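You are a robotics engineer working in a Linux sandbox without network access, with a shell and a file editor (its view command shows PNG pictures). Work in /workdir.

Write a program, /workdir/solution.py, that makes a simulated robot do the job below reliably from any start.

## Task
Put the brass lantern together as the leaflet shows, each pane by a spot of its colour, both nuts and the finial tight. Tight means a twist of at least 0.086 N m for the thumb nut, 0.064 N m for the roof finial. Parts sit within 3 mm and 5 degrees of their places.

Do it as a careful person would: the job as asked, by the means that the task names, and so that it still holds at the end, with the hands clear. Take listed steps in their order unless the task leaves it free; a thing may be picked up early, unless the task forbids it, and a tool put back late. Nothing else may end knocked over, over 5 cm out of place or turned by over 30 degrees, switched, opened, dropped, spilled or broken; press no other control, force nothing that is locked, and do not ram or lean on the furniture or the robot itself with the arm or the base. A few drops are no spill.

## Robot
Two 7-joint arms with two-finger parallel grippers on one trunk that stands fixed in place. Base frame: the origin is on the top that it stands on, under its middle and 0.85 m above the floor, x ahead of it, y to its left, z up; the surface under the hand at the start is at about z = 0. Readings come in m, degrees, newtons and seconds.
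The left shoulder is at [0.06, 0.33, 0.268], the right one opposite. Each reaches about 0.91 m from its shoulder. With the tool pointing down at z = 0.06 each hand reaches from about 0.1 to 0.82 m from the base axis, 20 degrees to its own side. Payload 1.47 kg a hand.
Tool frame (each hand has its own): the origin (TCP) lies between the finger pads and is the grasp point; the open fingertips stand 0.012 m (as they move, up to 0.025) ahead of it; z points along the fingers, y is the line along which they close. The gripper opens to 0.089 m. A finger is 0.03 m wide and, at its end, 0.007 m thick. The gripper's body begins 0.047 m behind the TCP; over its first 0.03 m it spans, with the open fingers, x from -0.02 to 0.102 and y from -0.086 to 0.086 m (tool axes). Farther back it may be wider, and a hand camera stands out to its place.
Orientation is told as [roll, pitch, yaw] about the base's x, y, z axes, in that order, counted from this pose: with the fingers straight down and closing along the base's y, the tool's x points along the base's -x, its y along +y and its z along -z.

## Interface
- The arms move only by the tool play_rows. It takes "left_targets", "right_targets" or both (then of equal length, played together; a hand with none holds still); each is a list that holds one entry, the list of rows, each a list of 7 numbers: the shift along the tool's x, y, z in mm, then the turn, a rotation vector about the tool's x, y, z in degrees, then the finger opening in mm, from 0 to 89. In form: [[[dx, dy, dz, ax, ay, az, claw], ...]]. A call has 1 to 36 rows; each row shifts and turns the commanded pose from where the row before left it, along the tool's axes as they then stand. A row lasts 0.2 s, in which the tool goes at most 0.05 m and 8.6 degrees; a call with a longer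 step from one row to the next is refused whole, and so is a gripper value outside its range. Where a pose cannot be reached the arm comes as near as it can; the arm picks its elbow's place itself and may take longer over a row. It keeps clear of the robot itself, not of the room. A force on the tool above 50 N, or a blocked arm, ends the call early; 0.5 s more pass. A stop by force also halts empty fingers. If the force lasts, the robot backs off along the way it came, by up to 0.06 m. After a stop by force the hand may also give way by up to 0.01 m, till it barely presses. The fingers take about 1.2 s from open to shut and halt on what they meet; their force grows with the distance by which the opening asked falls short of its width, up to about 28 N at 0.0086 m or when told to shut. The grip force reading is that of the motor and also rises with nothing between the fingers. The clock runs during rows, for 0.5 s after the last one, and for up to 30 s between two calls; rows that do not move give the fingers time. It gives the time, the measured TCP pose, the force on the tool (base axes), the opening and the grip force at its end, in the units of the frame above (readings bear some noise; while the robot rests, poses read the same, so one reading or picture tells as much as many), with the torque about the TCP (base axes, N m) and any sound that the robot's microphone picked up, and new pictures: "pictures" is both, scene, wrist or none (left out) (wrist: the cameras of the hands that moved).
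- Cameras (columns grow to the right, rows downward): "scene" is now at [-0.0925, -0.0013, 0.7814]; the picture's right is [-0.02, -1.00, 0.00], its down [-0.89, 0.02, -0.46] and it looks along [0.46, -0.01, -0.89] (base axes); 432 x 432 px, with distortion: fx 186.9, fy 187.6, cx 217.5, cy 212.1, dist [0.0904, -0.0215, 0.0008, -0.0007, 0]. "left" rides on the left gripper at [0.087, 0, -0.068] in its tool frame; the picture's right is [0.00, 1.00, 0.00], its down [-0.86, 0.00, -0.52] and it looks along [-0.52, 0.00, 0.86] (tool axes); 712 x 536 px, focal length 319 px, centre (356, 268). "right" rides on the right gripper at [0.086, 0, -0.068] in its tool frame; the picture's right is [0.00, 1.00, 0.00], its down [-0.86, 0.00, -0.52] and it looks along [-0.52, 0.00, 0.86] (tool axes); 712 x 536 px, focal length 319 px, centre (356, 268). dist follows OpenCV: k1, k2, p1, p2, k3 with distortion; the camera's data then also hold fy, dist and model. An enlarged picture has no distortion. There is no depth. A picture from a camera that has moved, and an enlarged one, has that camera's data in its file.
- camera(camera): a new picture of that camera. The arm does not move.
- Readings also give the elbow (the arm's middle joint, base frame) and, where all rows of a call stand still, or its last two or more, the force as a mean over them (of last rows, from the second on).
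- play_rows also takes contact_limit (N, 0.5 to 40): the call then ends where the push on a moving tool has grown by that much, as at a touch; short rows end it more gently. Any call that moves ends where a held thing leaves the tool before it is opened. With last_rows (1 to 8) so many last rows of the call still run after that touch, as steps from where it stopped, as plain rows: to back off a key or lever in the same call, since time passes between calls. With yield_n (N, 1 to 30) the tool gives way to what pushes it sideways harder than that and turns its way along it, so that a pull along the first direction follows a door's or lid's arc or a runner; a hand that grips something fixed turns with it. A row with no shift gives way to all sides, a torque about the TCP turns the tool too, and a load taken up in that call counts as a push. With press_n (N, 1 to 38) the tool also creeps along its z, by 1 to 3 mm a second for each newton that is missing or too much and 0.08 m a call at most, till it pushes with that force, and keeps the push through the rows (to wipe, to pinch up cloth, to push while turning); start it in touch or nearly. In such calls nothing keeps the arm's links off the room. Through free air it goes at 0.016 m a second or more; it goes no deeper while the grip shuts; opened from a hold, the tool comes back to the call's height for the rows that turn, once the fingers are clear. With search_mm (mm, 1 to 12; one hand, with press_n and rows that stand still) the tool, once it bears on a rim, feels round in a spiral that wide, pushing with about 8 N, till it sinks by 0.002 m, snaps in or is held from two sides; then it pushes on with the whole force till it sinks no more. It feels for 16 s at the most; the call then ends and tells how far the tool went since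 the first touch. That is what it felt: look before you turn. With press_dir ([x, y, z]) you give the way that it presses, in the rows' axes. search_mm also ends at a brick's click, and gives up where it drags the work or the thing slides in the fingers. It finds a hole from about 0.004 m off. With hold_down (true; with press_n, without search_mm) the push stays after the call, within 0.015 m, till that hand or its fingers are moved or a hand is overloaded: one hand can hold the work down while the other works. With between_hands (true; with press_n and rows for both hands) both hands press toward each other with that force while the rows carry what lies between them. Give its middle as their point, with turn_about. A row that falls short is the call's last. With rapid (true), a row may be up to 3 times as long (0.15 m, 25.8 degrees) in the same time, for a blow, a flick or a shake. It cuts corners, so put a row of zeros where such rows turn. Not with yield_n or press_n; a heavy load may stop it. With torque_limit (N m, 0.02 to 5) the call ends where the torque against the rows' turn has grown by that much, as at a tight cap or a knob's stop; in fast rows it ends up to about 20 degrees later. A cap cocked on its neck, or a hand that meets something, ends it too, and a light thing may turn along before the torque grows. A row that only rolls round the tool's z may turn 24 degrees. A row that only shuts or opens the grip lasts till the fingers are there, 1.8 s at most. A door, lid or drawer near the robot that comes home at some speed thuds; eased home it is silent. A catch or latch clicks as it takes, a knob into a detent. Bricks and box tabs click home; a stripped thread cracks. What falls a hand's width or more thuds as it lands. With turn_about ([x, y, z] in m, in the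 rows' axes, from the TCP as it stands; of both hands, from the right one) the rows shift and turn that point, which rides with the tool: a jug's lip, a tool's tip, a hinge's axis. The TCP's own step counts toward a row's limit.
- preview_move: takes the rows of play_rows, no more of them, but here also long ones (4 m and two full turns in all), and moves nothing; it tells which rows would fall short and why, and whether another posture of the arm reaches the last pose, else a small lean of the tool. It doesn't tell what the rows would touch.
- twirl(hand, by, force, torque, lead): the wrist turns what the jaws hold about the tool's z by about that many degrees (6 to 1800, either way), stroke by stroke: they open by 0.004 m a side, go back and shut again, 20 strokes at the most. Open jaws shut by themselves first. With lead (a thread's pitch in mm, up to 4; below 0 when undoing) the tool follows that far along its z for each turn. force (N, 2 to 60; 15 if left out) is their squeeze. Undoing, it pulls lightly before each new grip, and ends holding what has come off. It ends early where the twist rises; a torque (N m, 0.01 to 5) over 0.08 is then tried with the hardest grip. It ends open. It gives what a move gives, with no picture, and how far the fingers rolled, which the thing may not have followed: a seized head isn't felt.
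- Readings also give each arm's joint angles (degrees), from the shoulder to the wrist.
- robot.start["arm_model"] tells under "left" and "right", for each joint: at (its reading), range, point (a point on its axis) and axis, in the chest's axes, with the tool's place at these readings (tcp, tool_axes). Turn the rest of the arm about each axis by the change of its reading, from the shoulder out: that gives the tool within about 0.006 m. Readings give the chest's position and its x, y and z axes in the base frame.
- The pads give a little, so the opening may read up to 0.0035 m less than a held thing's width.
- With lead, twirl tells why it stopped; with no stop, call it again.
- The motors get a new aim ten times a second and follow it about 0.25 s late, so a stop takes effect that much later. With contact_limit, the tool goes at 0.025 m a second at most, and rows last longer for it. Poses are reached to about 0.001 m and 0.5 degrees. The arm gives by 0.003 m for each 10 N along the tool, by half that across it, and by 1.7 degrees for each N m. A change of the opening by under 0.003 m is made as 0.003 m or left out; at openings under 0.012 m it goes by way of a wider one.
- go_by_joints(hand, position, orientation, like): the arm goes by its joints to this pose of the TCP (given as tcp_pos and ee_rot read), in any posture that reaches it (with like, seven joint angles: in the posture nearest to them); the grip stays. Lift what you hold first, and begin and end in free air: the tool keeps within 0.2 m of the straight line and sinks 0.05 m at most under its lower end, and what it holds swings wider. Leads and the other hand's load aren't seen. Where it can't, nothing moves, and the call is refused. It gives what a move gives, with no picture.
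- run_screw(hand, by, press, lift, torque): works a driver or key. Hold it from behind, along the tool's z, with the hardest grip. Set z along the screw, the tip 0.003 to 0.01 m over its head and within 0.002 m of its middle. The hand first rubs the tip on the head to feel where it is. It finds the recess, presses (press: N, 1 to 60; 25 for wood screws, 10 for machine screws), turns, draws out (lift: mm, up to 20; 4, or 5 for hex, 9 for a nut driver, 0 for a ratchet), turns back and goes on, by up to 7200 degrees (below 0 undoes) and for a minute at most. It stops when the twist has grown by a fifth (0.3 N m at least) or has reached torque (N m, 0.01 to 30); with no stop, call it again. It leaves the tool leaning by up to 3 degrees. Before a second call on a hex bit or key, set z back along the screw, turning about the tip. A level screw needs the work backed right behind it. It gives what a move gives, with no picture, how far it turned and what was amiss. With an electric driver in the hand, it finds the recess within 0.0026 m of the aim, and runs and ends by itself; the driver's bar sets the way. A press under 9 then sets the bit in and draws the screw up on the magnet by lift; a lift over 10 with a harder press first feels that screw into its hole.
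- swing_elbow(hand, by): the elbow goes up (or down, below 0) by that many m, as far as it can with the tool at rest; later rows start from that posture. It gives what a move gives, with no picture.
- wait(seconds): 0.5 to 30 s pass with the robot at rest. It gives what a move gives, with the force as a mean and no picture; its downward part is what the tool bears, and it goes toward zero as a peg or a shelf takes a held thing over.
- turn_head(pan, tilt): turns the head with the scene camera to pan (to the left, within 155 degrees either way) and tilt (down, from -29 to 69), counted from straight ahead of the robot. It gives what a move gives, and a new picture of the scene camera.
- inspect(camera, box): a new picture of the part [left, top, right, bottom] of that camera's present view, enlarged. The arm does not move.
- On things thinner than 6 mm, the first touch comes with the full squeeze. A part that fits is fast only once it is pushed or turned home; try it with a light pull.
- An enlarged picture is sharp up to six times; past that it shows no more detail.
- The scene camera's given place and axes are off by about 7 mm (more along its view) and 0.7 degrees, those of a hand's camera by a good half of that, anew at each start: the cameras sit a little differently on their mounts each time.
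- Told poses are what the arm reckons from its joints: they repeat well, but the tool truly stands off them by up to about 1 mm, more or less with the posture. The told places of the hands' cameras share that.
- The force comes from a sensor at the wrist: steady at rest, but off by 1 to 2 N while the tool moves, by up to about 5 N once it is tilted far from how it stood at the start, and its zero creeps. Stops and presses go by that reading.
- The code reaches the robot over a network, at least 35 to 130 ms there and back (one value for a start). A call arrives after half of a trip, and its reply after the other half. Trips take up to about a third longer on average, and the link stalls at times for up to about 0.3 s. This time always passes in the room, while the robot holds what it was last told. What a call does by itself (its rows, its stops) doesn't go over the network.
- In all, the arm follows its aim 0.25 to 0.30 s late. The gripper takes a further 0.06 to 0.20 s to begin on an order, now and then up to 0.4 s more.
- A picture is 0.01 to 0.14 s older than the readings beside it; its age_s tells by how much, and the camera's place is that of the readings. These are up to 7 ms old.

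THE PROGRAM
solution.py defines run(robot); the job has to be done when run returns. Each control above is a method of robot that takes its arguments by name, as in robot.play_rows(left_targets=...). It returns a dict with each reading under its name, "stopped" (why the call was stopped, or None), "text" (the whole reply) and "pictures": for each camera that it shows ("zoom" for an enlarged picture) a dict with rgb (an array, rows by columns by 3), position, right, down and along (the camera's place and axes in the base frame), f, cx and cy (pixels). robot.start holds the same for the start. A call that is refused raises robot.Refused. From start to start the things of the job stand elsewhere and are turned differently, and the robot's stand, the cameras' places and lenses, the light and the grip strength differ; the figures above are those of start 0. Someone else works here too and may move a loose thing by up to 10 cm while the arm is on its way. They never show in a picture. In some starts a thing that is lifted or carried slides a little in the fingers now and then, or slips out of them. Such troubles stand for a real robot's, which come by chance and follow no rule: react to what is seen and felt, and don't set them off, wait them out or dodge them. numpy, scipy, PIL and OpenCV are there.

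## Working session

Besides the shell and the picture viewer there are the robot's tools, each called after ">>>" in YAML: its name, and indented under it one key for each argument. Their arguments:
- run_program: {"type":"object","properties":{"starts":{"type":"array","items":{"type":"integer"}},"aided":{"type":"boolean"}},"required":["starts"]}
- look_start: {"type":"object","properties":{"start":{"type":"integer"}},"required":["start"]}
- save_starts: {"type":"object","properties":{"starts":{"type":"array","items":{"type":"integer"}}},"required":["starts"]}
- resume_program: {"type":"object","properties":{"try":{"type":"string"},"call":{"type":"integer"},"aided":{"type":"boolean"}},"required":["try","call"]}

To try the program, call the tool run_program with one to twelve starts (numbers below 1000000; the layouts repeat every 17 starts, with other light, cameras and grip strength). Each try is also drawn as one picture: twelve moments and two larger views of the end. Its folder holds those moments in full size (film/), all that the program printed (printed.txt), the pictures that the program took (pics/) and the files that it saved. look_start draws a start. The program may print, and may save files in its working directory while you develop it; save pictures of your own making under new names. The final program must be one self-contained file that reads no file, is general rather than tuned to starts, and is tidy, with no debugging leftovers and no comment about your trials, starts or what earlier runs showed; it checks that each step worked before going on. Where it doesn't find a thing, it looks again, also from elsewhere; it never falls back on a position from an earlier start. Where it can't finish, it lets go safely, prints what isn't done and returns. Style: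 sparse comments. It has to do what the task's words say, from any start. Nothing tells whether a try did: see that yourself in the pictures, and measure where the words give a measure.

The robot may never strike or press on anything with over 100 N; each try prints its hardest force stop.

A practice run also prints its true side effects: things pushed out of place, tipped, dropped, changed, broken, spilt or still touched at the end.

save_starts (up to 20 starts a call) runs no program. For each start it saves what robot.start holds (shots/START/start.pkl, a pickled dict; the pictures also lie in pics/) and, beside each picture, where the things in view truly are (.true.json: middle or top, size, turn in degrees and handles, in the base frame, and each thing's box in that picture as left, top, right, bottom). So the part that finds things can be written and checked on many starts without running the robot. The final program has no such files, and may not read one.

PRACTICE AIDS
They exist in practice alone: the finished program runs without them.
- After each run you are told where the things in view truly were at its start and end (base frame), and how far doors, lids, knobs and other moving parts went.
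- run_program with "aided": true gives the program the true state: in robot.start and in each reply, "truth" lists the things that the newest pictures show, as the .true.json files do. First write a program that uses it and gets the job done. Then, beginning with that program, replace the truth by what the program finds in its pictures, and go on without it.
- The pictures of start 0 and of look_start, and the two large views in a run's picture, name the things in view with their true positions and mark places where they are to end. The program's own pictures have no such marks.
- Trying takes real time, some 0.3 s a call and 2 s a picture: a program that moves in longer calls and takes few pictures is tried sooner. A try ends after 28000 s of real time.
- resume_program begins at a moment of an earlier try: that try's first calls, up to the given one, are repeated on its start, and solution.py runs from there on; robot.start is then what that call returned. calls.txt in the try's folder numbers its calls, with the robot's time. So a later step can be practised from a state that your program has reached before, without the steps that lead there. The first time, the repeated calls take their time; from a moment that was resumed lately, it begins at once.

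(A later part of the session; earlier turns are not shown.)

```bash
cd /workdir/dev; ls; wc -l *.py
```

```text
__pycache__
arm.py
cal008.pkl
data.py
dbg.py
dims.py
find.py
job.py
kin0.py
lib0.py
mont.py
parts.py
plan.py
res.sh
show.py
t_c.py
t_c2.py
t_dbg.py
t_find.py
t_m2.py
t_mask.py
t_pane.py
t_pane2.py
t_pane3.py
t_plan.py
tf.sh
vis.py
  160 arm.py
    8 data.py
   67 dbg.py
   61 dims.py
  242 find.py
  451 job.py
   28 kin0.py
   60 lib0.py
   13 mont.py
   94 parts.py
  181 plan.py
   11 show.py
   11 t_c.py
   12 t_c2.py
   13 t_dbg.py
   42 t_find.py
   12 t_m2.py
    9 t_mask.py
   22 t_pane.py
   14 t_pane2.py
   18 t_pane3.py
   19 t_plan.py
  292 vis.py
 1840 total
```

```bash
cd /workdir/dev; cat vis.py parts.py
```

```text
import functools
import itertools

import cv2
import numpy as np
from scipy.optimize import least_squares
from scipy.spatial import cKDTree
from scipy.spatial.transform import Rotation

MM = 1e-3
UP = np.array([0., 0., 1.])
DOWN = np.diag([-1., 1., -1.])


# ---------------------------------------------------------------- geometry

def unit(v):
    v = np.asarray(v, float)
    return v / (np.linalg.norm(v, axis=-1, keepdims=True) + 1e-12)


def turn(axis, degrees):
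    return Rotation.from_rotvec(unit(axis) * np.radians(degrees)).as_matrix()


def frame(R=np.eye(3), p=(0, 0, 0)):
    T = np.eye(4)
    T[:3, :3], T[:3, 3] = R, p
    return T


def shift(x=0., y=0., z=0.):
    return frame(p=(x, y, z))


def spin(degrees):
    return frame(turn(UP, degrees))


def inv(T):
    return frame(T[:3, :3].T, -T[:3, :3].T @ T[:3, 3])


def apply(T, points):
    return np.asarray(points, float) @ T[:3, :3].T + T[:3, 3]


def twist(v):
    return frame(Rotation.from_rotvec(v[3:]).as_matrix(), v[:3])


def untwist(T):
    return np.r_[T[:3, 3], Rotation.from_matrix(T[:3, :3]).as_rotvec()]


def heading(v):
    return np.degrees(np.arctan2(v[1], v[0]))


def bearing(degrees):
    return turn(UP, degrees)[:, 0]


def wrap(degrees):
    return (degrees + 180) % 360 - 180


def angle(a, b):
    return np.degrees(np.arccos(np.clip(unit(a) @ unit(b), -1, 1)))


def apart(A, B):
    """Distance and angle between two poses."""
    step = untwist(inv(A) @ B)
    return np.linalg.norm(step[:3]), np.degrees(np.linalg.norm(step[3:]))


def near(A, B, distance, degrees=180):
    off, turned = apart(A, B)
    return off < distance and turned <= degrees


def align(a, b):
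    """The shortest rotation that takes direction a to direction b."""
    axis = np.cross(a, b)
    return turn(axis if np.linalg.norm(axis) > 1e-9 else np.cross(a, [.8, .6, 0]), angle(a, b))


def tool_axes(yaw, pitch=0., roll=0.):
    return Rotation.from_euler('xyz', [roll, pitch, yaw], degrees=True).as_matrix() @ DOWN


def spread(mm, degrees):
    """Standard deviations of a pose along and about its own axes."""
    return np.r_[np.broadcast_to(mm, 3) * MM, np.radians(np.broadcast_to(degrees, 3))]


# ---------------------------------------------------------------- shapes (mm)

def lathe(profile, sides=20):
    """Solid of revolution from (radius, height) pairs, foot first."""
    a = np.arange(sides) * 2 * np.pi / sides
    points = np.array([(r * np.cos(t), r * np.sin(t), z) for r, z in profile for t in a])
    faces = [list(range(sides))[::-1], list(range(len(points) - sides, len(points)))]
    for k, i in itertools.product(range(0, len(points) - sides, sides), range(sides)):
        j = (i + 1) % sides
        faces.append([k + i, k + j, k + sides + j, k + sides + i])
    return points * MM, faces


def box(x, y, z):
    points = [(x[i], y[j], h) for h in z for i, j in ((0, 0), (1, 0), (1, 1), (0, 1))]
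    return np.array(points) * MM, lathe([(1, 0), (1, 1)], 4)[1]


def circle(radius, z, sides=20):
    return lathe([(radius, z)], sides)[0], []


def placed(solid, T):
    return apply(T, solid[0]), solid[1]


class Shape:
    """Solids and painted rings, with the edges that a camera can see of them."""

    def __init__(self, *solids):
        self.solids = solids
        ends, normals, triangles = [], [], []
        for points, faces in solids:
            if not faces:
                ends += list(zip(points, np.roll(points, 1, 0)))
                normals += [(UP, -UP)] * len(points)
            beside = {}
            for face in faces:
                corners = points[face]
                normal = unit(np.cross(corners - corners[0], np.roll(corners, -1, 0) - corners[0]).sum(0) * 1e6)
                triangles += [corners[[0, i, i + 1]] for i in range(1, len(face) - 1)]
                for pair in zip(face, face[1:] + face[:1]):
                    beside.setdefault(tuple(sorted(pair)), []).append(normal)
            ends += [points[list(pair)] for pair in beside]
            normals += list(beside.values())
        self.ends, self.normals, self.triangles = np.array(ends), np.array(normals), np.array(triangles)
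        self.crease = (self.normals[:, 0] * self.normals[:, 1]).sum(1) < .8
        self.points = np.vstack([points for points, _ in solids])
        a, b, c = self.triangles.transpose(1, 0, 2)
        area = np.linalg.norm(np.cross(b - a, c - a), axis=1)
        random = np.random.default_rng(0)
        count = int(area.sum() / (2 * MM) ** 2) + 1
        cloud = np.einsum('ij,ijk->ik', random.dirichlet(np.ones(3), count),
                          self.triangles[random.choice(len(area), count, p=area / area.sum())])
        cloud = np.vstack([self.points, cloud])
        self.cloud = cloud[np.unique((cloud / (4 * MM)).round(), axis=0, return_index=True)[1]]


def hidden(eye, points, triangles):
    a, b, c = (triangles - eye).transpose(1, 0, 2)
    volume = (a * np.cross(b, c)).sum(1)
    front = volume < -1e-14
    a, b, c, volume = a[front], b[front], c[front], volume[front, None]
    rays = (points - eye).astype(np.float32)
    u, v, w = (rays @ (np.cross(p, q) / volume).T.astype(np.float32) for p, q in ((b, c), (c, a), (a, b)))
    beyond = 1 + .5 * MM / np.linalg.norm(rays, axis=1, keepdims=True)
    return ((np.minimum(np.minimum(u, v), w) >= 0) & (u + v + w > beyond)).any(1)


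# ---------------------------------------------------------------- pictures

def camera_pose(picture):
    axes = np.transpose([picture['right'], picture['down'], picture['along']])
    return frame(Rotation.from_matrix(axes).as_matrix(), picture['position'])


class View:
    """A picture with its camera pose and the (shape, pose) pairs that block its sight."""

    def __init__(self, picture, mount=np.eye(4), blockers=()):
        self.told = camera_pose(picture)
        self.pose = self.told @ mount
        self.f, self.centre = picture['f'], np.array([picture['cx'], picture['cy']]) - .5
        self.rgb = np.asarray(picture['rgb'])
        self.size = np.array(self.rgb.shape[1::-1])
        self.blockers = blockers
        smooth = cv2.GaussianBlur(self.rgb.astype(np.float32), (0, 0), 1.)
        light = cv2.GaussianBlur(smooth, (0, 0), 2.5) + 25
        dx, dy = (cv2.Scharr(smooth, -1, *d) / (32 * light) for d in ((1, 0), (0, 1)))
        dx, dy = (np.dstack([g.mean(2), g[..., 0] - g[..., 1], 1.5 * (g[..., 1] - g[..., 2])]) for g in (dx, dy))
        self.tensor = np.dstack([(dx * dx).sum(2), (dx * dy).sum(2), (dy * dy).sum(2)])
        self.noise = max(2.5 * np.sqrt(np.median(self.tensor[..., 0] + self.tensor[..., 2])), .012)

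    @property
    def eye(self):
        return self.pose[:3, 3]

    def project(self, points):
        p = apply(inv(self.pose), points)
        return p[..., :2] / np.maximum(p[..., 2:], MM) * self.f + self.centre

    def ground(self, pixels, z):
        p = (np.asarray(pixels, float) - self.centre) / self.f
        rays = np.concatenate([p, np.ones_like(p[..., :1])], -1) @ self.pose[:3, :3].T
        return self.eye + rays * (z - self.eye[2]) / np.minimum(rays[..., 2:], -.05)

    def pixel_size(self, point):
        return max(apply(inv(self.pose), point)[2], .02) / self.f

    def shows(self, points, margin=2):
        pixels = self.project(points)
        return ((pixels > margin) & (pixels < self.size - 1 - margin)).all(-1)

    def outline(self, shape, T, count=700, others=()):
        """Points on the visible edges, and their directions, in the shape's own frame."""
        eye = apply(inv(T), self.eye)
        facing = ((eye - shape.ends[:, :1]) * shape.normals).sum(2) > 0
        ends = shape.ends[(facing[:, 0] != facing[:, 1]) | shape.crease & facing.any(1)]
        pixels = self.project(apply(T, ends)).clip(-self.size, 2 * self.size)
        length = np.r_[0, np.cumsum(np.linalg.norm(pixels[:, 1] - pixels[:, 0], axis=1) + 1e-9)]
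        step = max(length[-1] / count, 2.)
        index, part = np.divmod(np.interp(np.arange(step / 2, length[-1], step), length, np.arange(len(length))), 1)
        ends = ends[index.astype(int)]
        points = ends[:, 0] + part[:, None] * (ends[:, 1] - ends[:, 0])
        world = apply(T, points)
        keep = self.shows(world, 4)
        blockers = np.vstack([apply(P, s.triangles) for s, P in ((shape, T), *self.blockers, *others)])
        keep[keep] = ~hidden(self.eye, world[keep], blockers)
        return points[keep], unit(ends[keep, 1] - ends[keep, 0])

    def across(self, points, directions):
        pixels = self.project(points)
        along = unit(self.project(points + .1 * MM * directions) - pixels)
        return pixels, along[:, ::-1] * [1, -1]

    def strength(self, pixels, normals):
        """Contrast across edges with these normals, in units of the picture's noise."""
        at = pixels.astype(np.float32)
        xx, xy, yy = cv2.remap(self.tensor, at[..., 0], at[..., 1], cv2.INTER_LINEAR).transpose(2, 0, 1)
        x, y = normals[..., 0], normals[..., 1]
        across = xx * x * x + 2 * xy * x * y + yy * y * y
        return np.sqrt(np.maximum(across - 3 * (xx + yy - across), 0)) / self.noise

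    def edges(self, pixels, normals, reach):
        """Offsets of the picture's edges along each normal, and how clear each is."""
        steps = np.arange(-reach - 1, reach + 2.)
        g = self.strength(pixels[:, None] + steps[:, None] * normals[:, None], normals[:, None])
        left, mid, right = g[:, :-2], g[:, 1:-1], g[:, 2:]
        peak = (mid > left) & (mid >= right)
        offsets = steps[1:-1] + peak * (right - left) / (2 * (2 * mid - left - right).clip(1e-6))
        return offsets, peak * mid ** 2 / (mid ** 2 + 2)


def fit(shape, T, views, prior, reach=4 * MM, others=(), pivot=np.eye(4), level=None, count=500):
    """Pose near T at which the shape's edges meet the pictures' edges, and the share of them that do.

    `prior` is the spread of T in the frame `pivot`; `level` gives the height of the ground that the shape rests on.
    """
    R = pivot[:3, :3].T
    slack = np.block([[R, R @ np.cross(np.eye(3), pivot[:3, 3]).T], [0 * R, R]]) / prior[:, None]
    expected, score = T, 0.
    for scale in (1, .4, .15, 0):
        found = []
        for view in views:
            points, directions = view.outline(shape, T, count, others)
            if len(points) > 10:
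                width = max(reach * scale / view.pixel_size(T[:3, 3]), 2.)
                pixels, normals = view.across(apply(T, points), directions @ T[:3, :3].T)
                found.append((view, points, pixels, normals, width, *view.edges(pixels, normals, int(1.5 * width) + 1)))
        if not found:
            return T, 0.
        for narrow in (.7, .6, .5, .4, .35, .3):
            H, g, hits = slack.T @ slack, -slack.T @ (untwist(inv(expected @ pivot) @ T @ pivot) / prior), []
            for view, points, pixels, normals, width, offsets, clear in found:
                sigma = max(width * narrow, .8)
                C = inv(view.pose) @ T
                p = apply(C, points)
                gap = offsets - ((p[:, :2] / p[:, 2:] * view.f + view.centre - pixels) * normals).sum(1)[:, None]
                odds = clear * np.exp(-.5 * (gap / sigma) ** 2)
                share = odds / (odds.sum(1, keepdims=True) + .15)
                d = np.c_[normals, -(normals * p[:, :2]).sum(1) / p[:, 2]] * view.f / p[:, 2:] @ C[:3, :3]
                J = np.c_[d, np.cross(points, d)]
                trust = min(1, 60 / len(points)) / sigma ** 2
                H += trust * (J.T * share.sum(1)) @ J
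                g += trust * J.T @ (share * gap).sum(1)
                hits.append((clear * np.exp(-.5 * (gap / 1.2) ** 2)).max(1))
            if level is not None:
                world = apply(T, shape.cloud)
                gaps = level(world) - world[:, 2]
                J = np.r_[T[2, :3], np.cross(shape.cloud[gaps > gaps.max() - MM].mean(0), T[2, :3])] / (1.5 * MM)
                H += np.outer(J, J)
                g += J * gaps.max() / (1.5 * MM)
            T = T @ twist(np.linalg.solve(H, g))
        score = np.concatenate(hits).mean()
    return T, score
from vis import *

# ---------------------------------------------------------------- the kit

BOARD_TOP = 12 * MM
ROD_CIRCLE, PANE_CIRCLE, SPOT_CIRCLE = 66 * MM, 57.2 * MM, 37 * MM
FLOOR, CROWN_SEAT, ROOF_SEAT, SHORT_ROD_TOP, ROD_TOP = 16 * MM, 91 * MM, 99 * MM, 104 * MM, 126 * MM
ROOF_PLATE, NECK_TOP, STUD_TOP = 14.3 * MM, 64.3 * MM, 74.6 * MM
PANE_HALF = 22 * MM
PITCH = 1.
COLOURS = ('red', 'green', 'blue')


def corner(k):
    return spin(60 * k) @ shift(ROD_CIRCLE)


def side(k):
    return spin(60 * k + 30)


def base_solids():
    solids = [lathe([(81, 0), (81, 4.8)], 6), lathe([(78.2, 4.8), (78.2, 16)], 6),
              lathe([(22, 16), (22, 21.5), (19, 21.5), (17.8, 20.3), (17.8, 16.1)], 24)]
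    for k in range(6):
        tip = [(2.85, 124.4), (2, 125.6)] if k % 3 == 0 else [(2.85, 100.5), (1, 103.9)]
        solids.append(placed(lathe([(2.85, 16), *tip], 10), corner(k)))
        solids += [placed(box(x, (-22.1, 22.1), (16, 21.7)), side(k)) for x in ((49.2, 53.4), (61.4, 65.4))]
        solids.append(placed(circle(8.85, 16), side(k) @ shift(SPOT_CIRCLE)))
    return solids


def crown_solids():
    boss = lathe([(3.9, 0), (9.5, 0), (9.5, 8), (3.9, 8), (3.9, .1)], 14)
    bars = [box(x, (-27, 27), (0, 8)) for x in ((46.5, 52.5), (61.7, 67.7))]
    return [placed(boss, corner(k)) for k in range(6)] + [placed(bar, side(k)) for k in range(6) for bar in bars]


def roof_solids():
    dome = [(38 * np.cos(t), 14.3 + 35.6 * np.sin(t)) for t in np.linspace(0, 1.28, 6)]
    return [lathe([(76.6, 0), (76.6, 11.3)], 6), lathe([(78, 11.3), (78, 14.3)], 6), lathe(dome, 24),
            lathe([(11, 48.4), (11, 64.3)]), lathe([(2.9, 64.3), (2.9, 73.4), (1.7, 74.6)], 10),
            *(placed(circle(4.1, 14.3), corner(k)) for k in (0, 3))]


def rests(elevations, step, sweep=360):
    """Orientations in which to look for a part: its axis at these elevations, turned about the vertical."""
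    return [turn(UP, yaw) @ turn([1, 0, 0], 90 - up) for up in elevations for yaw in range(0, sweep, step)]


class Kind:
    """A type of part, with its sizes in mm.

    It is gripped across `width` within the `band` of heights above its foot; from above, the fingertips come down to
    the height `tip`, leaning by `tilt` degrees at most. It rights itself from a tilt of `lean` degrees and looks the same every `symmetry` degrees.
    """

    def __init__(self, name, solids, orientations, width=0, band=(0, 0), tip=0, tilt=0, lean=0, symmetry=0,
                 reversible=False, paint='brass'):
        self.name, self.shape, self.orientations, self.paint = name, Shape(*solids), orientations, paint
        self.width, self.band, self.tip, self.lean = width * MM, np.array(band) * MM, tip * MM, lean
        self.tilt, self.symmetry, self.reversible = tilt, symmetry, reversible
        self.height = self.shape.points[:, 2].max()
        self.radius = np.linalg.norm(self.shape.points[:, :2], axis=1).max()
        self.middle, self.large = np.array([0, 0, self.height / 2]), self.radius > .05


ANY_WAY = [[np.eye(3)] + rests([55], 45) + rests([0], 15) + rests([25, -25], 30)]
LEVEL = [rests([90], 6, 60)]
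BASE = Kind('base', base_solids(), LEVEL, 5.7, tip=96, symmetry=180)
ROOF = Kind('roof', roof_solids(), LEVEL, 22, tip=51, symmetry=180)
CROWN = Kind('crown', crown_solids(), LEVEL, 21.2, symmetry=60, reversible=True)
CUP = Kind('cup', [lathe([(17, 0), (17, 24), (13.3, 24), (11.75, 22.4), (11.75, 3.5)], 24)], ANY_WAY,
           34, (0, 24), 10, tilt=16, lean=15)
CANDLE = Kind('candle', [lathe([(11, 0), (11, 50)], 24), lathe([(.6, 50), (.6, 57)], 6)], ANY_WAY,
              22, (0, 50), 28, tilt=25, lean=3, paint='wax')
COLUMN = Kind('column', [lathe([(3.6, 8), (3.6, 1), (4.5, 0), (7.45, 0), (7.45, 5.5), (6.3, 8.6), (6.3, 29.5),
                                (7.5, 37.5), (6.3, 45.5), (6.3, 66.4), (7.45, 69.5), (7.45, 75), (4.5, 75),
                                (3.6, 74), (3.6, 67)], 16)],
              [[np.eye(3)], rests([0], 10, 180) + rests([20], 15)], 15, (33, 75), 54, tilt=25, reversible=True)
NUT = Kind('nut', [lathe([(3, 4), (3, 0), (10, 0), (10, 16), (7, 20.8), (1.9, 26)], 12)], ANY_WAY,
           20, (0, 16), 5, lean=22)
FINIAL = Kind('finial', [lathe([(3.3, 4), (3.3, 0), (8.8, 0), (8.8, 12)]),
                         lathe([(8.8, 12), (14.2, 17), (14.2, 28), (5.8, 35)]), lathe([(5.8, 35), (1.8, 44)])],
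              ANY_WAY, 28, (17, 28), 12, lean=3)
PANES = {colour: Kind(colour + ' pane', [box((-22, 22), (-2, 2), (0, 93))],
                      [rests([90], 10, 180), rests([0], 10, 180) + rests([60, 25], 15)],
                      4, (0, 93), 82, tilt=16, symmetry=180, reversible=True, paint=colour) for colour in COLOURS}
SMALL = [*PANES.values(), COLUMN, CUP, FINIAL, NUT, CANDLE]
KIT = [BASE, ROOF, CROWN, *SMALL, *PANES.values(), *[COLUMN] * 5, NUT]
ROD_TIPS = Shape(*(placed(lathe([(2.85, 107), (2.85, 124.4), (2, 125.6)], 10), corner(k)) for k in (0, 3)))
ROOF_HOLES = Shape(*(placed(lathe([(4.1, 14.3), (4.1, 14.4)]), corner(k)) for k in (0, 3)))
RACK = Shape(box((-26, 26), (-8, 8), (0, 14)))
RAILS = Shape(*(box((x - 5, x + 5), (-78, 78), (-8, 0)) for x in (-27, 27)))
```

```bash
cd /workdir/dev; cat find.py arm.py
```

```text
from parts import *

# ---------------------------------------------------------------- finding things

CELL = 1.5 * MM
AREA = np.array([[.03, -.66], [.57, .66]])
GRID = np.stack(np.meshgrid(*(np.arange(a, b, CELL) for a, b in AREA.T), indexing='ij'), -1)


def white_of(view):
    """Log colour of the grey counter, which makes up much of an overview."""
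    log = np.log(view.rgb[::3, ::3].reshape(-1, 3) + 4.)
    log = log[(log[:, 1] > np.log(70)) & (log.max(1) < np.log(245))]
    warmth = log[:, 0] - log[:, 2]
    grey = log[np.abs(warmth - np.percentile(warmth, 25)) < .06]
    return np.median(grey - grey[:, 1:2], axis=0)


def paints(view, white):
    """Masks of the kit's materials, by colour ratios that shadows leave alone."""
    rgb = cv2.GaussianBlur(view.rgb.astype(np.float32), (0, 0), 1.)
    r, g, b = (np.log(rgb + 4) - white.astype(np.float32)).transpose(2, 0, 1)
    gold, warmth = g - b - .8 * (r - g), r - b
    masks = dict(brass=(gold > .4) & (r > g) & (r - g < .75), red=(r - g > .4) & (gold < 0),
                 green=(g - r > .06) & (g - b > .12), blue=(b - g > .12) & (b - r > .1),
                 wood=(gold > .08) & (gold < .4) & (warmth > .4))
    for colour in COLOURS:
        masks[colour] &= rgb.min(2) < 150
    wax = (warmth < .42) & (gold > .05) & (gold < .25) & (rgb[..., 1] > 50)
    masks['wax'] = cv2.morphologyEx(wax.astype(np.uint8), cv2.MORPH_OPEN, np.ones((5, 5), np.uint8)) > 0
    masks['ground'] = masks['wood'] | (np.abs(warmth) < .12) & (np.abs(gold) < .05) & (rgb[..., 1] < 200)
    return masks


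def silhouette(canvas, shape, T, to_pixels):
    for points, faces in shape.solids:
        if faces:
            hull = cv2.convexHull((to_pixels(apply(T, points)) * 8).clip(-1e5, 1e5).round().astype(np.int32))
            cv2.fillConvexPoly(canvas, hull, 1, shift=3)
    return canvas


def from_above(view, image, z):
    """The image as it falls on the level z, with rows along x and columns along y."""
    at = view.project(np.dstack([GRID[::8, ::8], np.full(GRID[::8, ::8].shape[:2], z)]))
    rows, columns = np.nonzero(((at > -200) & (at < view.size + 200)).all(2))
    if len(rows) < 20:
        return np.zeros(GRID.shape[:2], np.float32)
    H = cv2.findHomography(np.c_[columns, rows] * 8., at[rows, columns])[0]
    return cv2.warpPerspective(image.astype(np.float32), H, GRID.shape[1::-1],
                               flags=cv2.INTER_LINEAR | cv2.WARP_INVERSE_MAP)


class Board:
    """The wooden board; its frame has x across it and y along it."""

    def __init__(self, views):
        wood = np.max([from_above(view, view.masks['wood'], BOARD_TOP) for view in views], axis=0) > .5
        wood = cv2.morphologyEx(wood.astype(np.uint8), cv2.MORPH_OPEN, np.ones((7, 7), np.uint8))
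        labels = cv2.connectedComponents(cv2.dilate(wood, np.ones((15, 15), np.uint8)))[1] * wood
        cells = GRID[labels == np.bincount(labels[labels > 0], minlength=1).argmax()]
        corners = cv2.boxPoints(cv2.minAreaRect(cells.astype(np.float32)))
        across = min(corners[1] - corners[0], corners[2] - corners[1], key=np.linalg.norm)
        R = turn(UP, heading(across * np.sign(across[0])))
        low, high = np.percentile(cells @ R[:2, :2], [.3, 99.7], axis=0)
        self.half = (high - low) / 2 + MM
        self.pose = frame(R, R @ np.r_[(low + high) / 2, 0])

    def inside(self, points):
        """How far points lie within the board's rim (below 0: beyond it)."""
        return (self.half - np.abs(apply(inv(self.pose), points)[..., :2])).min(-1)

    def level(self, points, margin=-3 * MM):
        return np.where(self.inside(points) > -margin, BOARD_TOP, 0.)

    def rest(self, kind, R, xy):
        """Pose of a part that rests in orientation R with its middle over xy."""
        T = frame(R, np.r_[xy, 0] - R @ kind.middle)
        points = apply(T, kind.shape.cloud)
        return shift(z=(self.level(points) - points[:, 2]).max()) @ T


def evidence(view, paint, known):
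    """Per pixel: 1 where unexplained paint shows, -1 on bare ground, 0 where neither can be told."""
    covered = np.zeros(view.rgb.shape[:2], np.uint8)
    for shape, T in (*view.blockers, *known):
        silhouette(covered, shape, T, view.project)
    covered = cv2.dilate(covered, np.ones((7, 7), np.uint8)) > 0
    return np.where(covered, 0, np.where(view.masks[paint], 1., -1. * view.masks['ground'])).astype(np.float32)


def agreement(kind, T, views, images):
    """How well a part's silhouettes match the paint in the views' evidence, from 0 to 1."""
    painted, told = 0, 30
    for view, image in zip(views, images):
        if view.shows(apply(T, kind.middle)):
            body = silhouette(np.zeros(image.shape, np.uint8), kind.shape, T, view.project)
            inside, around = image[body > 0], image[halo(body, 1.5 * MM / view.pixel_size(T[:3, 3])) > 0]
            painted += (inside > 0).sum()
            told += (inside != 0).sum() + .2 * (inside == 0).sum() + (around > 0).sum()
    return painted / told


def halo(body, gap):
    inner, outer = (cv2.dilate(body, np.ones((2 * int(k * gap) + 1,) * 2, np.uint8)) for k in (1.3, 4.5))
    return outer - inner


def candidates(kind, views, images, board, orientations, zone, seeds):
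    """For each blob of paint within the zone, the poses whose silhouettes best cover it, one for each slope."""
    top = .02 if kind.large else np.median([np.ptp(kind.shape.points @ R[2]) for R in orientations])
    z = BOARD_TOP + top / 2
    layers = [from_above(view, image, z + dz * top) for dz in ((0, -.4, .4) if top > .04 else (0,))
              for view, image in zip(views, images)]
    paint = sum(m.clip(0) for m in layers) / np.maximum(sum(np.abs(m) for m in layers), 1)
    size = int(kind.radius / CELL)
    heat = zone * (cv2.blur(paint, (2 * size,) * 2) - cv2.blur(paint, (3 * size + 12,) * 2))
    reach = 8 + int(max(kind.radius, kind.height / 2 * (top < .04)) / CELL / 2)
    span = int(1.15 * np.linalg.norm(kind.shape.points - kind.middle, axis=1).max() / CELL) + 18
    maps = [np.pad(m, span + reach) for m in layers[:len(views)]]
    found = []
    while len(found) < seeds and heat.max() > .03:
        i, j = np.unravel_index(heat.argmax(), heat.shape)
        cv2.circle(heat, (int(j), int(i)), size + 8, 0, -1)
        windows = [m[i:i + 2 * (span + reach) + 1, j:j + 2 * (span + reach) + 1] for m in maps]
        windows = [(view, w) for view, w in zip(views, windows) if (w[span:-span, span:-span] > 0).any()]
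        here = []
        for R in orientations:
            T = board.rest(kind, R, GRID[i, j])
            gain, area = np.zeros((2 * reach + 1,) * 2, np.float32), 1
            for view, window in windows:
                def to_cells(points):
                    ground = view.eye + (points - view.eye) * (z - view.eye[2]) / (points[:, 2:] - view.eye[2])
                    return ((ground[:, :2] - GRID[i, j]) / CELL + span)[:, ::-1]
                body = silhouette(np.zeros((2 * span + 1,) * 2, np.float32), kind.shape, T, to_cells)
                template = np.dstack([body, -halo(body, 1)])
                x, y, w, h = cv2.boundingRect(template.any(2).astype(np.uint8))
                part = window[y:y + h + 2 * reach, x:x + w + 2 * reach]
                gain += cv2.matchTemplate(np.dstack([part, part.clip(0)]), template[y:y + h, x:x + w], cv2.TM_CCORR)
                area += body.sum()
            step = np.array(np.unravel_index(gain.argmax(), gain.shape)) - reach
            here.append((gain.max() / np.sqrt(area * max(len(windows), 1)), R, GRID[i, j] + step * CELL))
        here.sort(key=lambda h: -h[0])
        best = {round(abs(R[2, 2]), 1): (gain, R, xy) for gain, R, xy in here[::-1] if gain > .6 * here[0][0] > 0}
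        found.append([board.rest(kind, R, xy) for _, R, xy in sorted(best.values(), key=lambda h: -h[0])])
    return [guesses for guesses in found if guesses]


def variants(kind, T):
    """Poses whose silhouettes look much like that of T."""
    if kind in (CUP, CANDLE, NUT) and T[2, 2] < .9:
        return [T, T @ shift(z=kind.height) @ frame(DOWN)]
    return [T]


def merit(shape, T, views, others=()):
    """Length (m) of the shape's visible edges that the pictures bear out, less a charge for all of them."""
    total = 0.
    for view in views:
        points, directions = view.outline(shape, T, 4000, others)
        if len(points):
            offsets, clear = view.edges(*view.across(apply(T, points), directions @ T[:3, :3].T), 3)
            total += ((clear * np.exp(-.5 * (offsets / 1.2) ** 2)).max(1) - .35).sum() * 2 * view.pixel_size(T[:3, 3])
    return total


def sixth(kind, T, views, others=()):
    """The base and the roof look alike every 60 degrees, but for the long rods and their holes."""
    marks = {BASE: ROD_TIPS, ROOF: ROOF_HOLES}.get(kind)
    if marks is None:
        return T
    return max((T @ spin(a) for a in (0, 60, -60)), key=lambda P: merit(marks, P, views, others))


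def racked(kind, T):
    return kind in PANES.values() and abs(T[2, 2]) > .99


def refine(kind, guesses, views, others=(), level=None, restarts=0):
    """The best fit of a loose part that may lie or lean in any way, and the share of its edges found."""
    views = [view for view in views if view.shows(apply(guesses[0], kind.middle), 0)]
    others = [(shape, T) for shape, T in others if np.linalg.norm((T - guesses[0])[:2, 3]) < .13]
    fits = []
    for T in guesses:
        tilt = 1.5 if T[2, 2] > .998 and not kind.large else 15
        prior, pivot, around = spread(8, (tilt, tilt, 5 if kind.symmetry else .5)), shift(*kind.middle), others
        if racked(kind, T):
            prior, pivot, around = spread((8, 8, .01), (2, .01, 5)), np.eye(4), [*others, (RACK, T)]
        steps = np.random.default_rng(0).normal(size=(restarts, 6)) * np.minimum(prior, spread(1.8, 2.5))
        for start in (T, *(T @ pivot @ twist(step) @ inv(pivot) for step in steps)):
            P, share = fit(kind.shape, start, views, prior, 6 * MM, around, pivot, None if kind.large else level,
                           500 if kind.large else 200)
            fits.append((merit(kind.shape, P, views, around), share, len(fits), P))
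    _, share, _, T = max(fits)
    return sixth(kind, T, views, others), share


def pane_ends(kind, T, view, prior, foot=True):
    """Correct a pane seen edge-on within its own plane, by the ends of its coloured top edge and by its foot."""
    T = T @ shift(z=kind.height)
    eye, brass = apply(inv(T), view.eye), view.masks['brass'].astype(np.float32)
    marks = [((x * PANE_HALF, 0, 0), (x, 0, 0), view.masks[kind.paint] - brass) for x in (1, -1)]
    marks += [((np.sign(eye[0]) * PANE_HALF, 0, -kind.height), -3 * UP, brass)] * foot
    rows = [np.c_[np.diag(1 / prior), np.zeros(6)]]
    for point, way, image in marks:
        line = point + np.outer(np.arange(-60, 61) * .2 * MM, way)
        at = view.project(apply(T, line + np.array([[[0, y * MM, 0]] for y in (-1, 0, 1)]))).astype(np.float32)
        profile = cv2.remap(image, at[..., 0], at[..., 1], cv2.INTER_LINEAR, borderMode=cv2.BORDER_REPLICATE).mean(0)
        drop = np.convolve(profile, np.sign(np.arange(-8, 9)) / 8, 'valid')
        if drop.max() > .6:
            seen = line[drop.argmax() + 8]
            normal = unit(np.cross(seen - eye, [0, 1, 0]))
            rows.append(np.r_[normal, np.cross(point, normal), normal @ (seen - point)] / (.2 * MM))
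    rows = np.vstack(rows)
    log('marks', len(rows) - 6, rows[6:, 6] * .2)
    return T @ twist(np.linalg.lstsq(rows[:, :6], rows[:, 6], rcond=None)[0]) @ shift(z=-kind.height)


def find(wanted, views, board, known, zone):
    """(kind, pose) pairs for as many of the wanted kinds as can be told, beside the known (shape, pose) pairs."""
    wanted, known, found = list(wanted), list(known), []
    for kinds, tier in (*(([kind], 0) for kind in wanted if kind.large), (SMALL, 0), (SMALL, -1)):
        fits = []
        for kind in (kind for kind in kinds if kind in wanted):
            images = [evidence(view, kind.paint, known) for view in views]
            for guesses in candidates(kind, views, images, board, kind.orientations[tier], zone, wanted.count(kind) + 3):
                if agreement(kind, guesses[0], views, images) > .3:
                    guesses = [T for guess in guesses for T in variants(kind, guess)]
                    T, share = refine(kind, guesses, views, known, board.level)
                    fits.append((share * agreement(kind, T, views, images), share, kind, T))
        for _, share, kind, T in sorted(fits, key=lambda f: -f[0]):
            if kind in wanted:
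                match = agreement(kind, T, views, [evidence(view, kind.paint, known) for view in views])
                find.log.append((kind.name, apply(T, kind.middle), share, match))
                if match > .45 and share * match > .25:
                    if racked(kind, T):
                        T = refine(kind, [T], views, known, board.level, 10)[0]
                    wanted.remove(kind)
                    known.append((kind.shape, T))
                    found.append((kind, T))
    return found
find.log=[]
from find import *

# ---------------------------------------------------------------- the arms

SHUT = 0.
WIDE = 89 * MM
PAD = 16 * MM


class Setback(Exception):
    """A step did not go as planned."""


def fingertip(width):
    """How far the fingertips stand ahead of the TCP."""
    return np.sqrt(.055 ** 2 - (width / 2 - .0089) ** 2) - .03


def hand_blocks(width):
    """Blocks that hold one half of the hand, each as (low, high) corners in the tool frame."""
    y, z = width / 2, fingertip(width)
    return np.array([[(-PAD, y, z - .04), (PAD, y + .0065, z)],
                     [(-.009, y, z - .04), (.009, y + .0135, z - .009)],
                     [(-.012, y - .002, z - .06), (.012, y + .022, z - .036)],
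                     [(-.012, y - .002, z - .07), (.012, y + .036, z - .048)],
                     [(-.015, 0, z - .1), (.015, .056 + .34 * width, z - .06)],
                     [(-.028, 0, -.08), (.028, .05, -.047)],
                     [(-.039, 0, -.2), (.039, .05, -.07)],
                     [(-.06, 0, -.13), (0, .02, -.086)],
                     [(0, 0, -.11), (.11, .022, -.06)]])


@functools.cache
def hand_shape(width_mm, blocks=9):
    halves = hand_blocks(width_mm * MM)[:blocks].transpose(0, 2, 1) / MM
    return Shape(*(box(x, ys, z) for x, y, z in halves for ys in (y, -y[::-1])))


class Arm:
    def __init__(self, robot, name):
        self.robot, self.name, self.side = robot, name, 1 if name == 'left' else -1
        model = robot.start['arm_model'][name]
        chest = frame(np.transpose(robot.start['chest axes']), robot.start['chest position'])
        self.zero, self.limits = np.radians(model['at']), np.radians(model['range']).T + [[.07], [-.07]]
        self.points, self.axes = apply(chest, model['point']), unit(model['axis']) @ chest[:3, :3].T
        self.home = chest @ frame(Rotation.from_matrix(np.transpose(model['tool_axes'])).as_matrix(), model['tcp'])
        self.shoulder = self.points[1]
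        self.mount, self.white = np.eye(4), None
        self.aim, self.claw, self.holding = np.eye(4), WIDE, None
        self.read(robot.start)
        self.camera = inv(self.pose) @ camera_pose(robot.start['pictures'][name])

    def forward(self, joints):
        """Tool pose, and a point and the direction of each joint's axis."""
        R, t, points, axes = np.eye(3), np.zeros(3), [], []
        turns = Rotation.from_rotvec(self.axes * (joints - self.zero)[:, None]).as_matrix()
        for step, point, axis in zip(turns, self.points, self.axes):
            points.append(R @ point + t)
            axes.append(R @ axis)
            R, t = R @ step, t + R @ (point - step @ point)
        return frame(R, t) @ self.home, np.array(points), np.array(axes)

    def solve(self, T, seed=None):
        """Joint angles that reach T with the elbow up, or None."""
        if seed is None:
            azimuth = heading(T[:3, 3] - .2 * T[:3, 2] - self.shoulder)
            level = align(T[:3, 2], -UP) @ T[:3, 0]
            seed = np.radians([-self.side * azimuth, -20, 0, 120, 0, 70, wrap(self.side * (heading(level) - azimuth))])
        joints = seed.copy()
        for _ in range(60):
            P, points, axes = self.forward(joints)
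            error = np.r_[(T - P)[:3, 3], .3 * Rotation.from_matrix(T[:3, :3] @ P[:3, :3].T).as_rotvec()]
            J = np.vstack([np.cross(axes, P[:3, 3] - points).T, .3 * axes.T])
            inverse = J.T @ np.linalg.inv(J @ J.T + 1e-4 * np.eye(6))
            step = inverse @ error - (np.eye(7) - inverse @ J) @ (joints * [0, 0, .5, 0, .15, 0, 0])
            joints += step * min(1, .3 / np.abs(step).max())
            joints[:6] = joints[:6].clip(*self.limits[:, :6])
            if np.abs(step).max() < .003:
                break
        joints[6] = np.radians(wrap(np.degrees(joints[6])))
        return joints if np.linalg.norm(error) < MM and abs(joints[6]) < self.limits[1, 6] else None

    def links(self, joints):
        """Points along the middle of the wrist and the forearm."""
        T, points, axes = self.forward(joints)
        wrist, elbow = points[5], points[3]
        line = [apply(T, [0, 0, -.1]), points[6], wrist, wrist - axes[4] * (axes[4] @ (wrist - elbow)), elbow]
        return np.vstack([np.linspace(a, b, 8) for a, b in zip(line, line[1:])])

    def read(self, reply):
        roll, pitch, yaw = reply[self.name + '_ee_rot']
        self.pose = frame(tool_axes(yaw, pitch, roll), reply[self.name + '_tcp_pos'])
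        self.width, self.joints = reply[self.name + '_width'], np.radians(reply[self.name + '_joint angles'])
        self.force = np.array(reply[self.name + '_ft_force'])
        if reply['stopped'] or not near(self.aim, self.pose, 1.5 * MM, 1):
            self.aim = self.pose
        if self.holding and self.width < max(self.holding - 8 * MM, .4 * MM):
            self.holding = None
            raise Setback('the part slipped out of the fingers')
        return reply

    def call(self, control, **arguments):
        try:
            return self.read(getattr(self.robot, control)(**arguments))
        except self.robot.Refused as refusal:
            self.aim = self.pose
            raise Setback(str(refusal))

    def play(self, steps, **options):
        rows = [[*(step[:3] / MM), *np.degrees(step[3:]), self.claw / MM] for step in steps]
        return self.call('play_rows', **{self.name + '_targets': [np.array(rows).tolist()]}, **options)

    def line(self, *targets, pace=.03, touch=None):
        """Go straight from target to target. With `touch` (N), stop at a contact and return False."""
        poses = [self.aim]
        for T in targets:
            start, whole = poses[-1], untwist(inv(poses[-1]) @ T)
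            count = int(max(np.linalg.norm(whole[:3]) / pace, np.degrees(np.linalg.norm(whole[3:])) / 7) + .99)
            poses += [start @ twist(whole * (k + 1) / count) for k in range(count)]
        for k in range(0, len(poses) - 1, 36):
            part = poses[k:k + 37]
            self.aim = part[-1]
            reply = self.play([untwist(inv(a) @ b) for a, b in zip(part, part[1:])],
                              **({'contact_limit': touch} if touch else {}))
            if reply['stopped'] and touch:
                return False
            if reply['stopped'] or apart(self.pose, part[-1])[0] > 6 * MM:
                log('short', {k: v for k, v in reply.items() if not k.startswith(('left_', 'right_', 'chest', 'head', 'text', 'pict'))})
                raise Setback(reply['stopped'] or 'the arm fell short')
        return True

    def jump(self, T, joints):
        self.aim = T
        angles = Rotation.from_matrix(T[:3, :3] @ DOWN).as_euler('xyz', degrees=True)
        reply = self.call('go_by_joints', hand=self.name, position=T[:3, 3].tolist(), orientation=angles.tolist(),
                          like=np.degrees(joints).tolist())
        if reply['stopped']:
            raise Setback(reply['stopped'])

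    def fingers(self, opening):
        self.claw, self.holding = min(opening, WIDE), None
        self.play([np.zeros(6)])

    def view(self, box):
        picture = self.robot.inspect(camera=self.name, box=box)['pictures']['zoom']
        view = View(picture, self.mount, [(hand_shape(round(self.width / MM), 6), self.pose)])
        if self.white is None:
            self.white = white_of(view)
        view.masks = paints(view, self.white)
        return view

    def zoom(self, points, margin=12 * MM):
        """An enlarged picture of the place where these points are."""
        camera = self.robot.start['pictures'][self.name]
        p = apply(inv(self.pose @ self.camera @ self.mount), points)
        centre, depth = np.array([camera['cx'], camera['cy']]), p[:, 2:].clip(.03)
        low, high = ((p[:, :2] - margin) / depth).min(0), ((p[:, :2] + margin) / depth).max(0)
        half = centre * np.clip(((high - low) / 2 * camera['f'] / centre).max(), 1 / 6, 1)
        middle = ((low + high) / 2 * camera['f'] + centre).clip(half, 2 * centre - half)
        return self.view(np.r_[middle - half, middle + half].round().astype(int).tolist())
```

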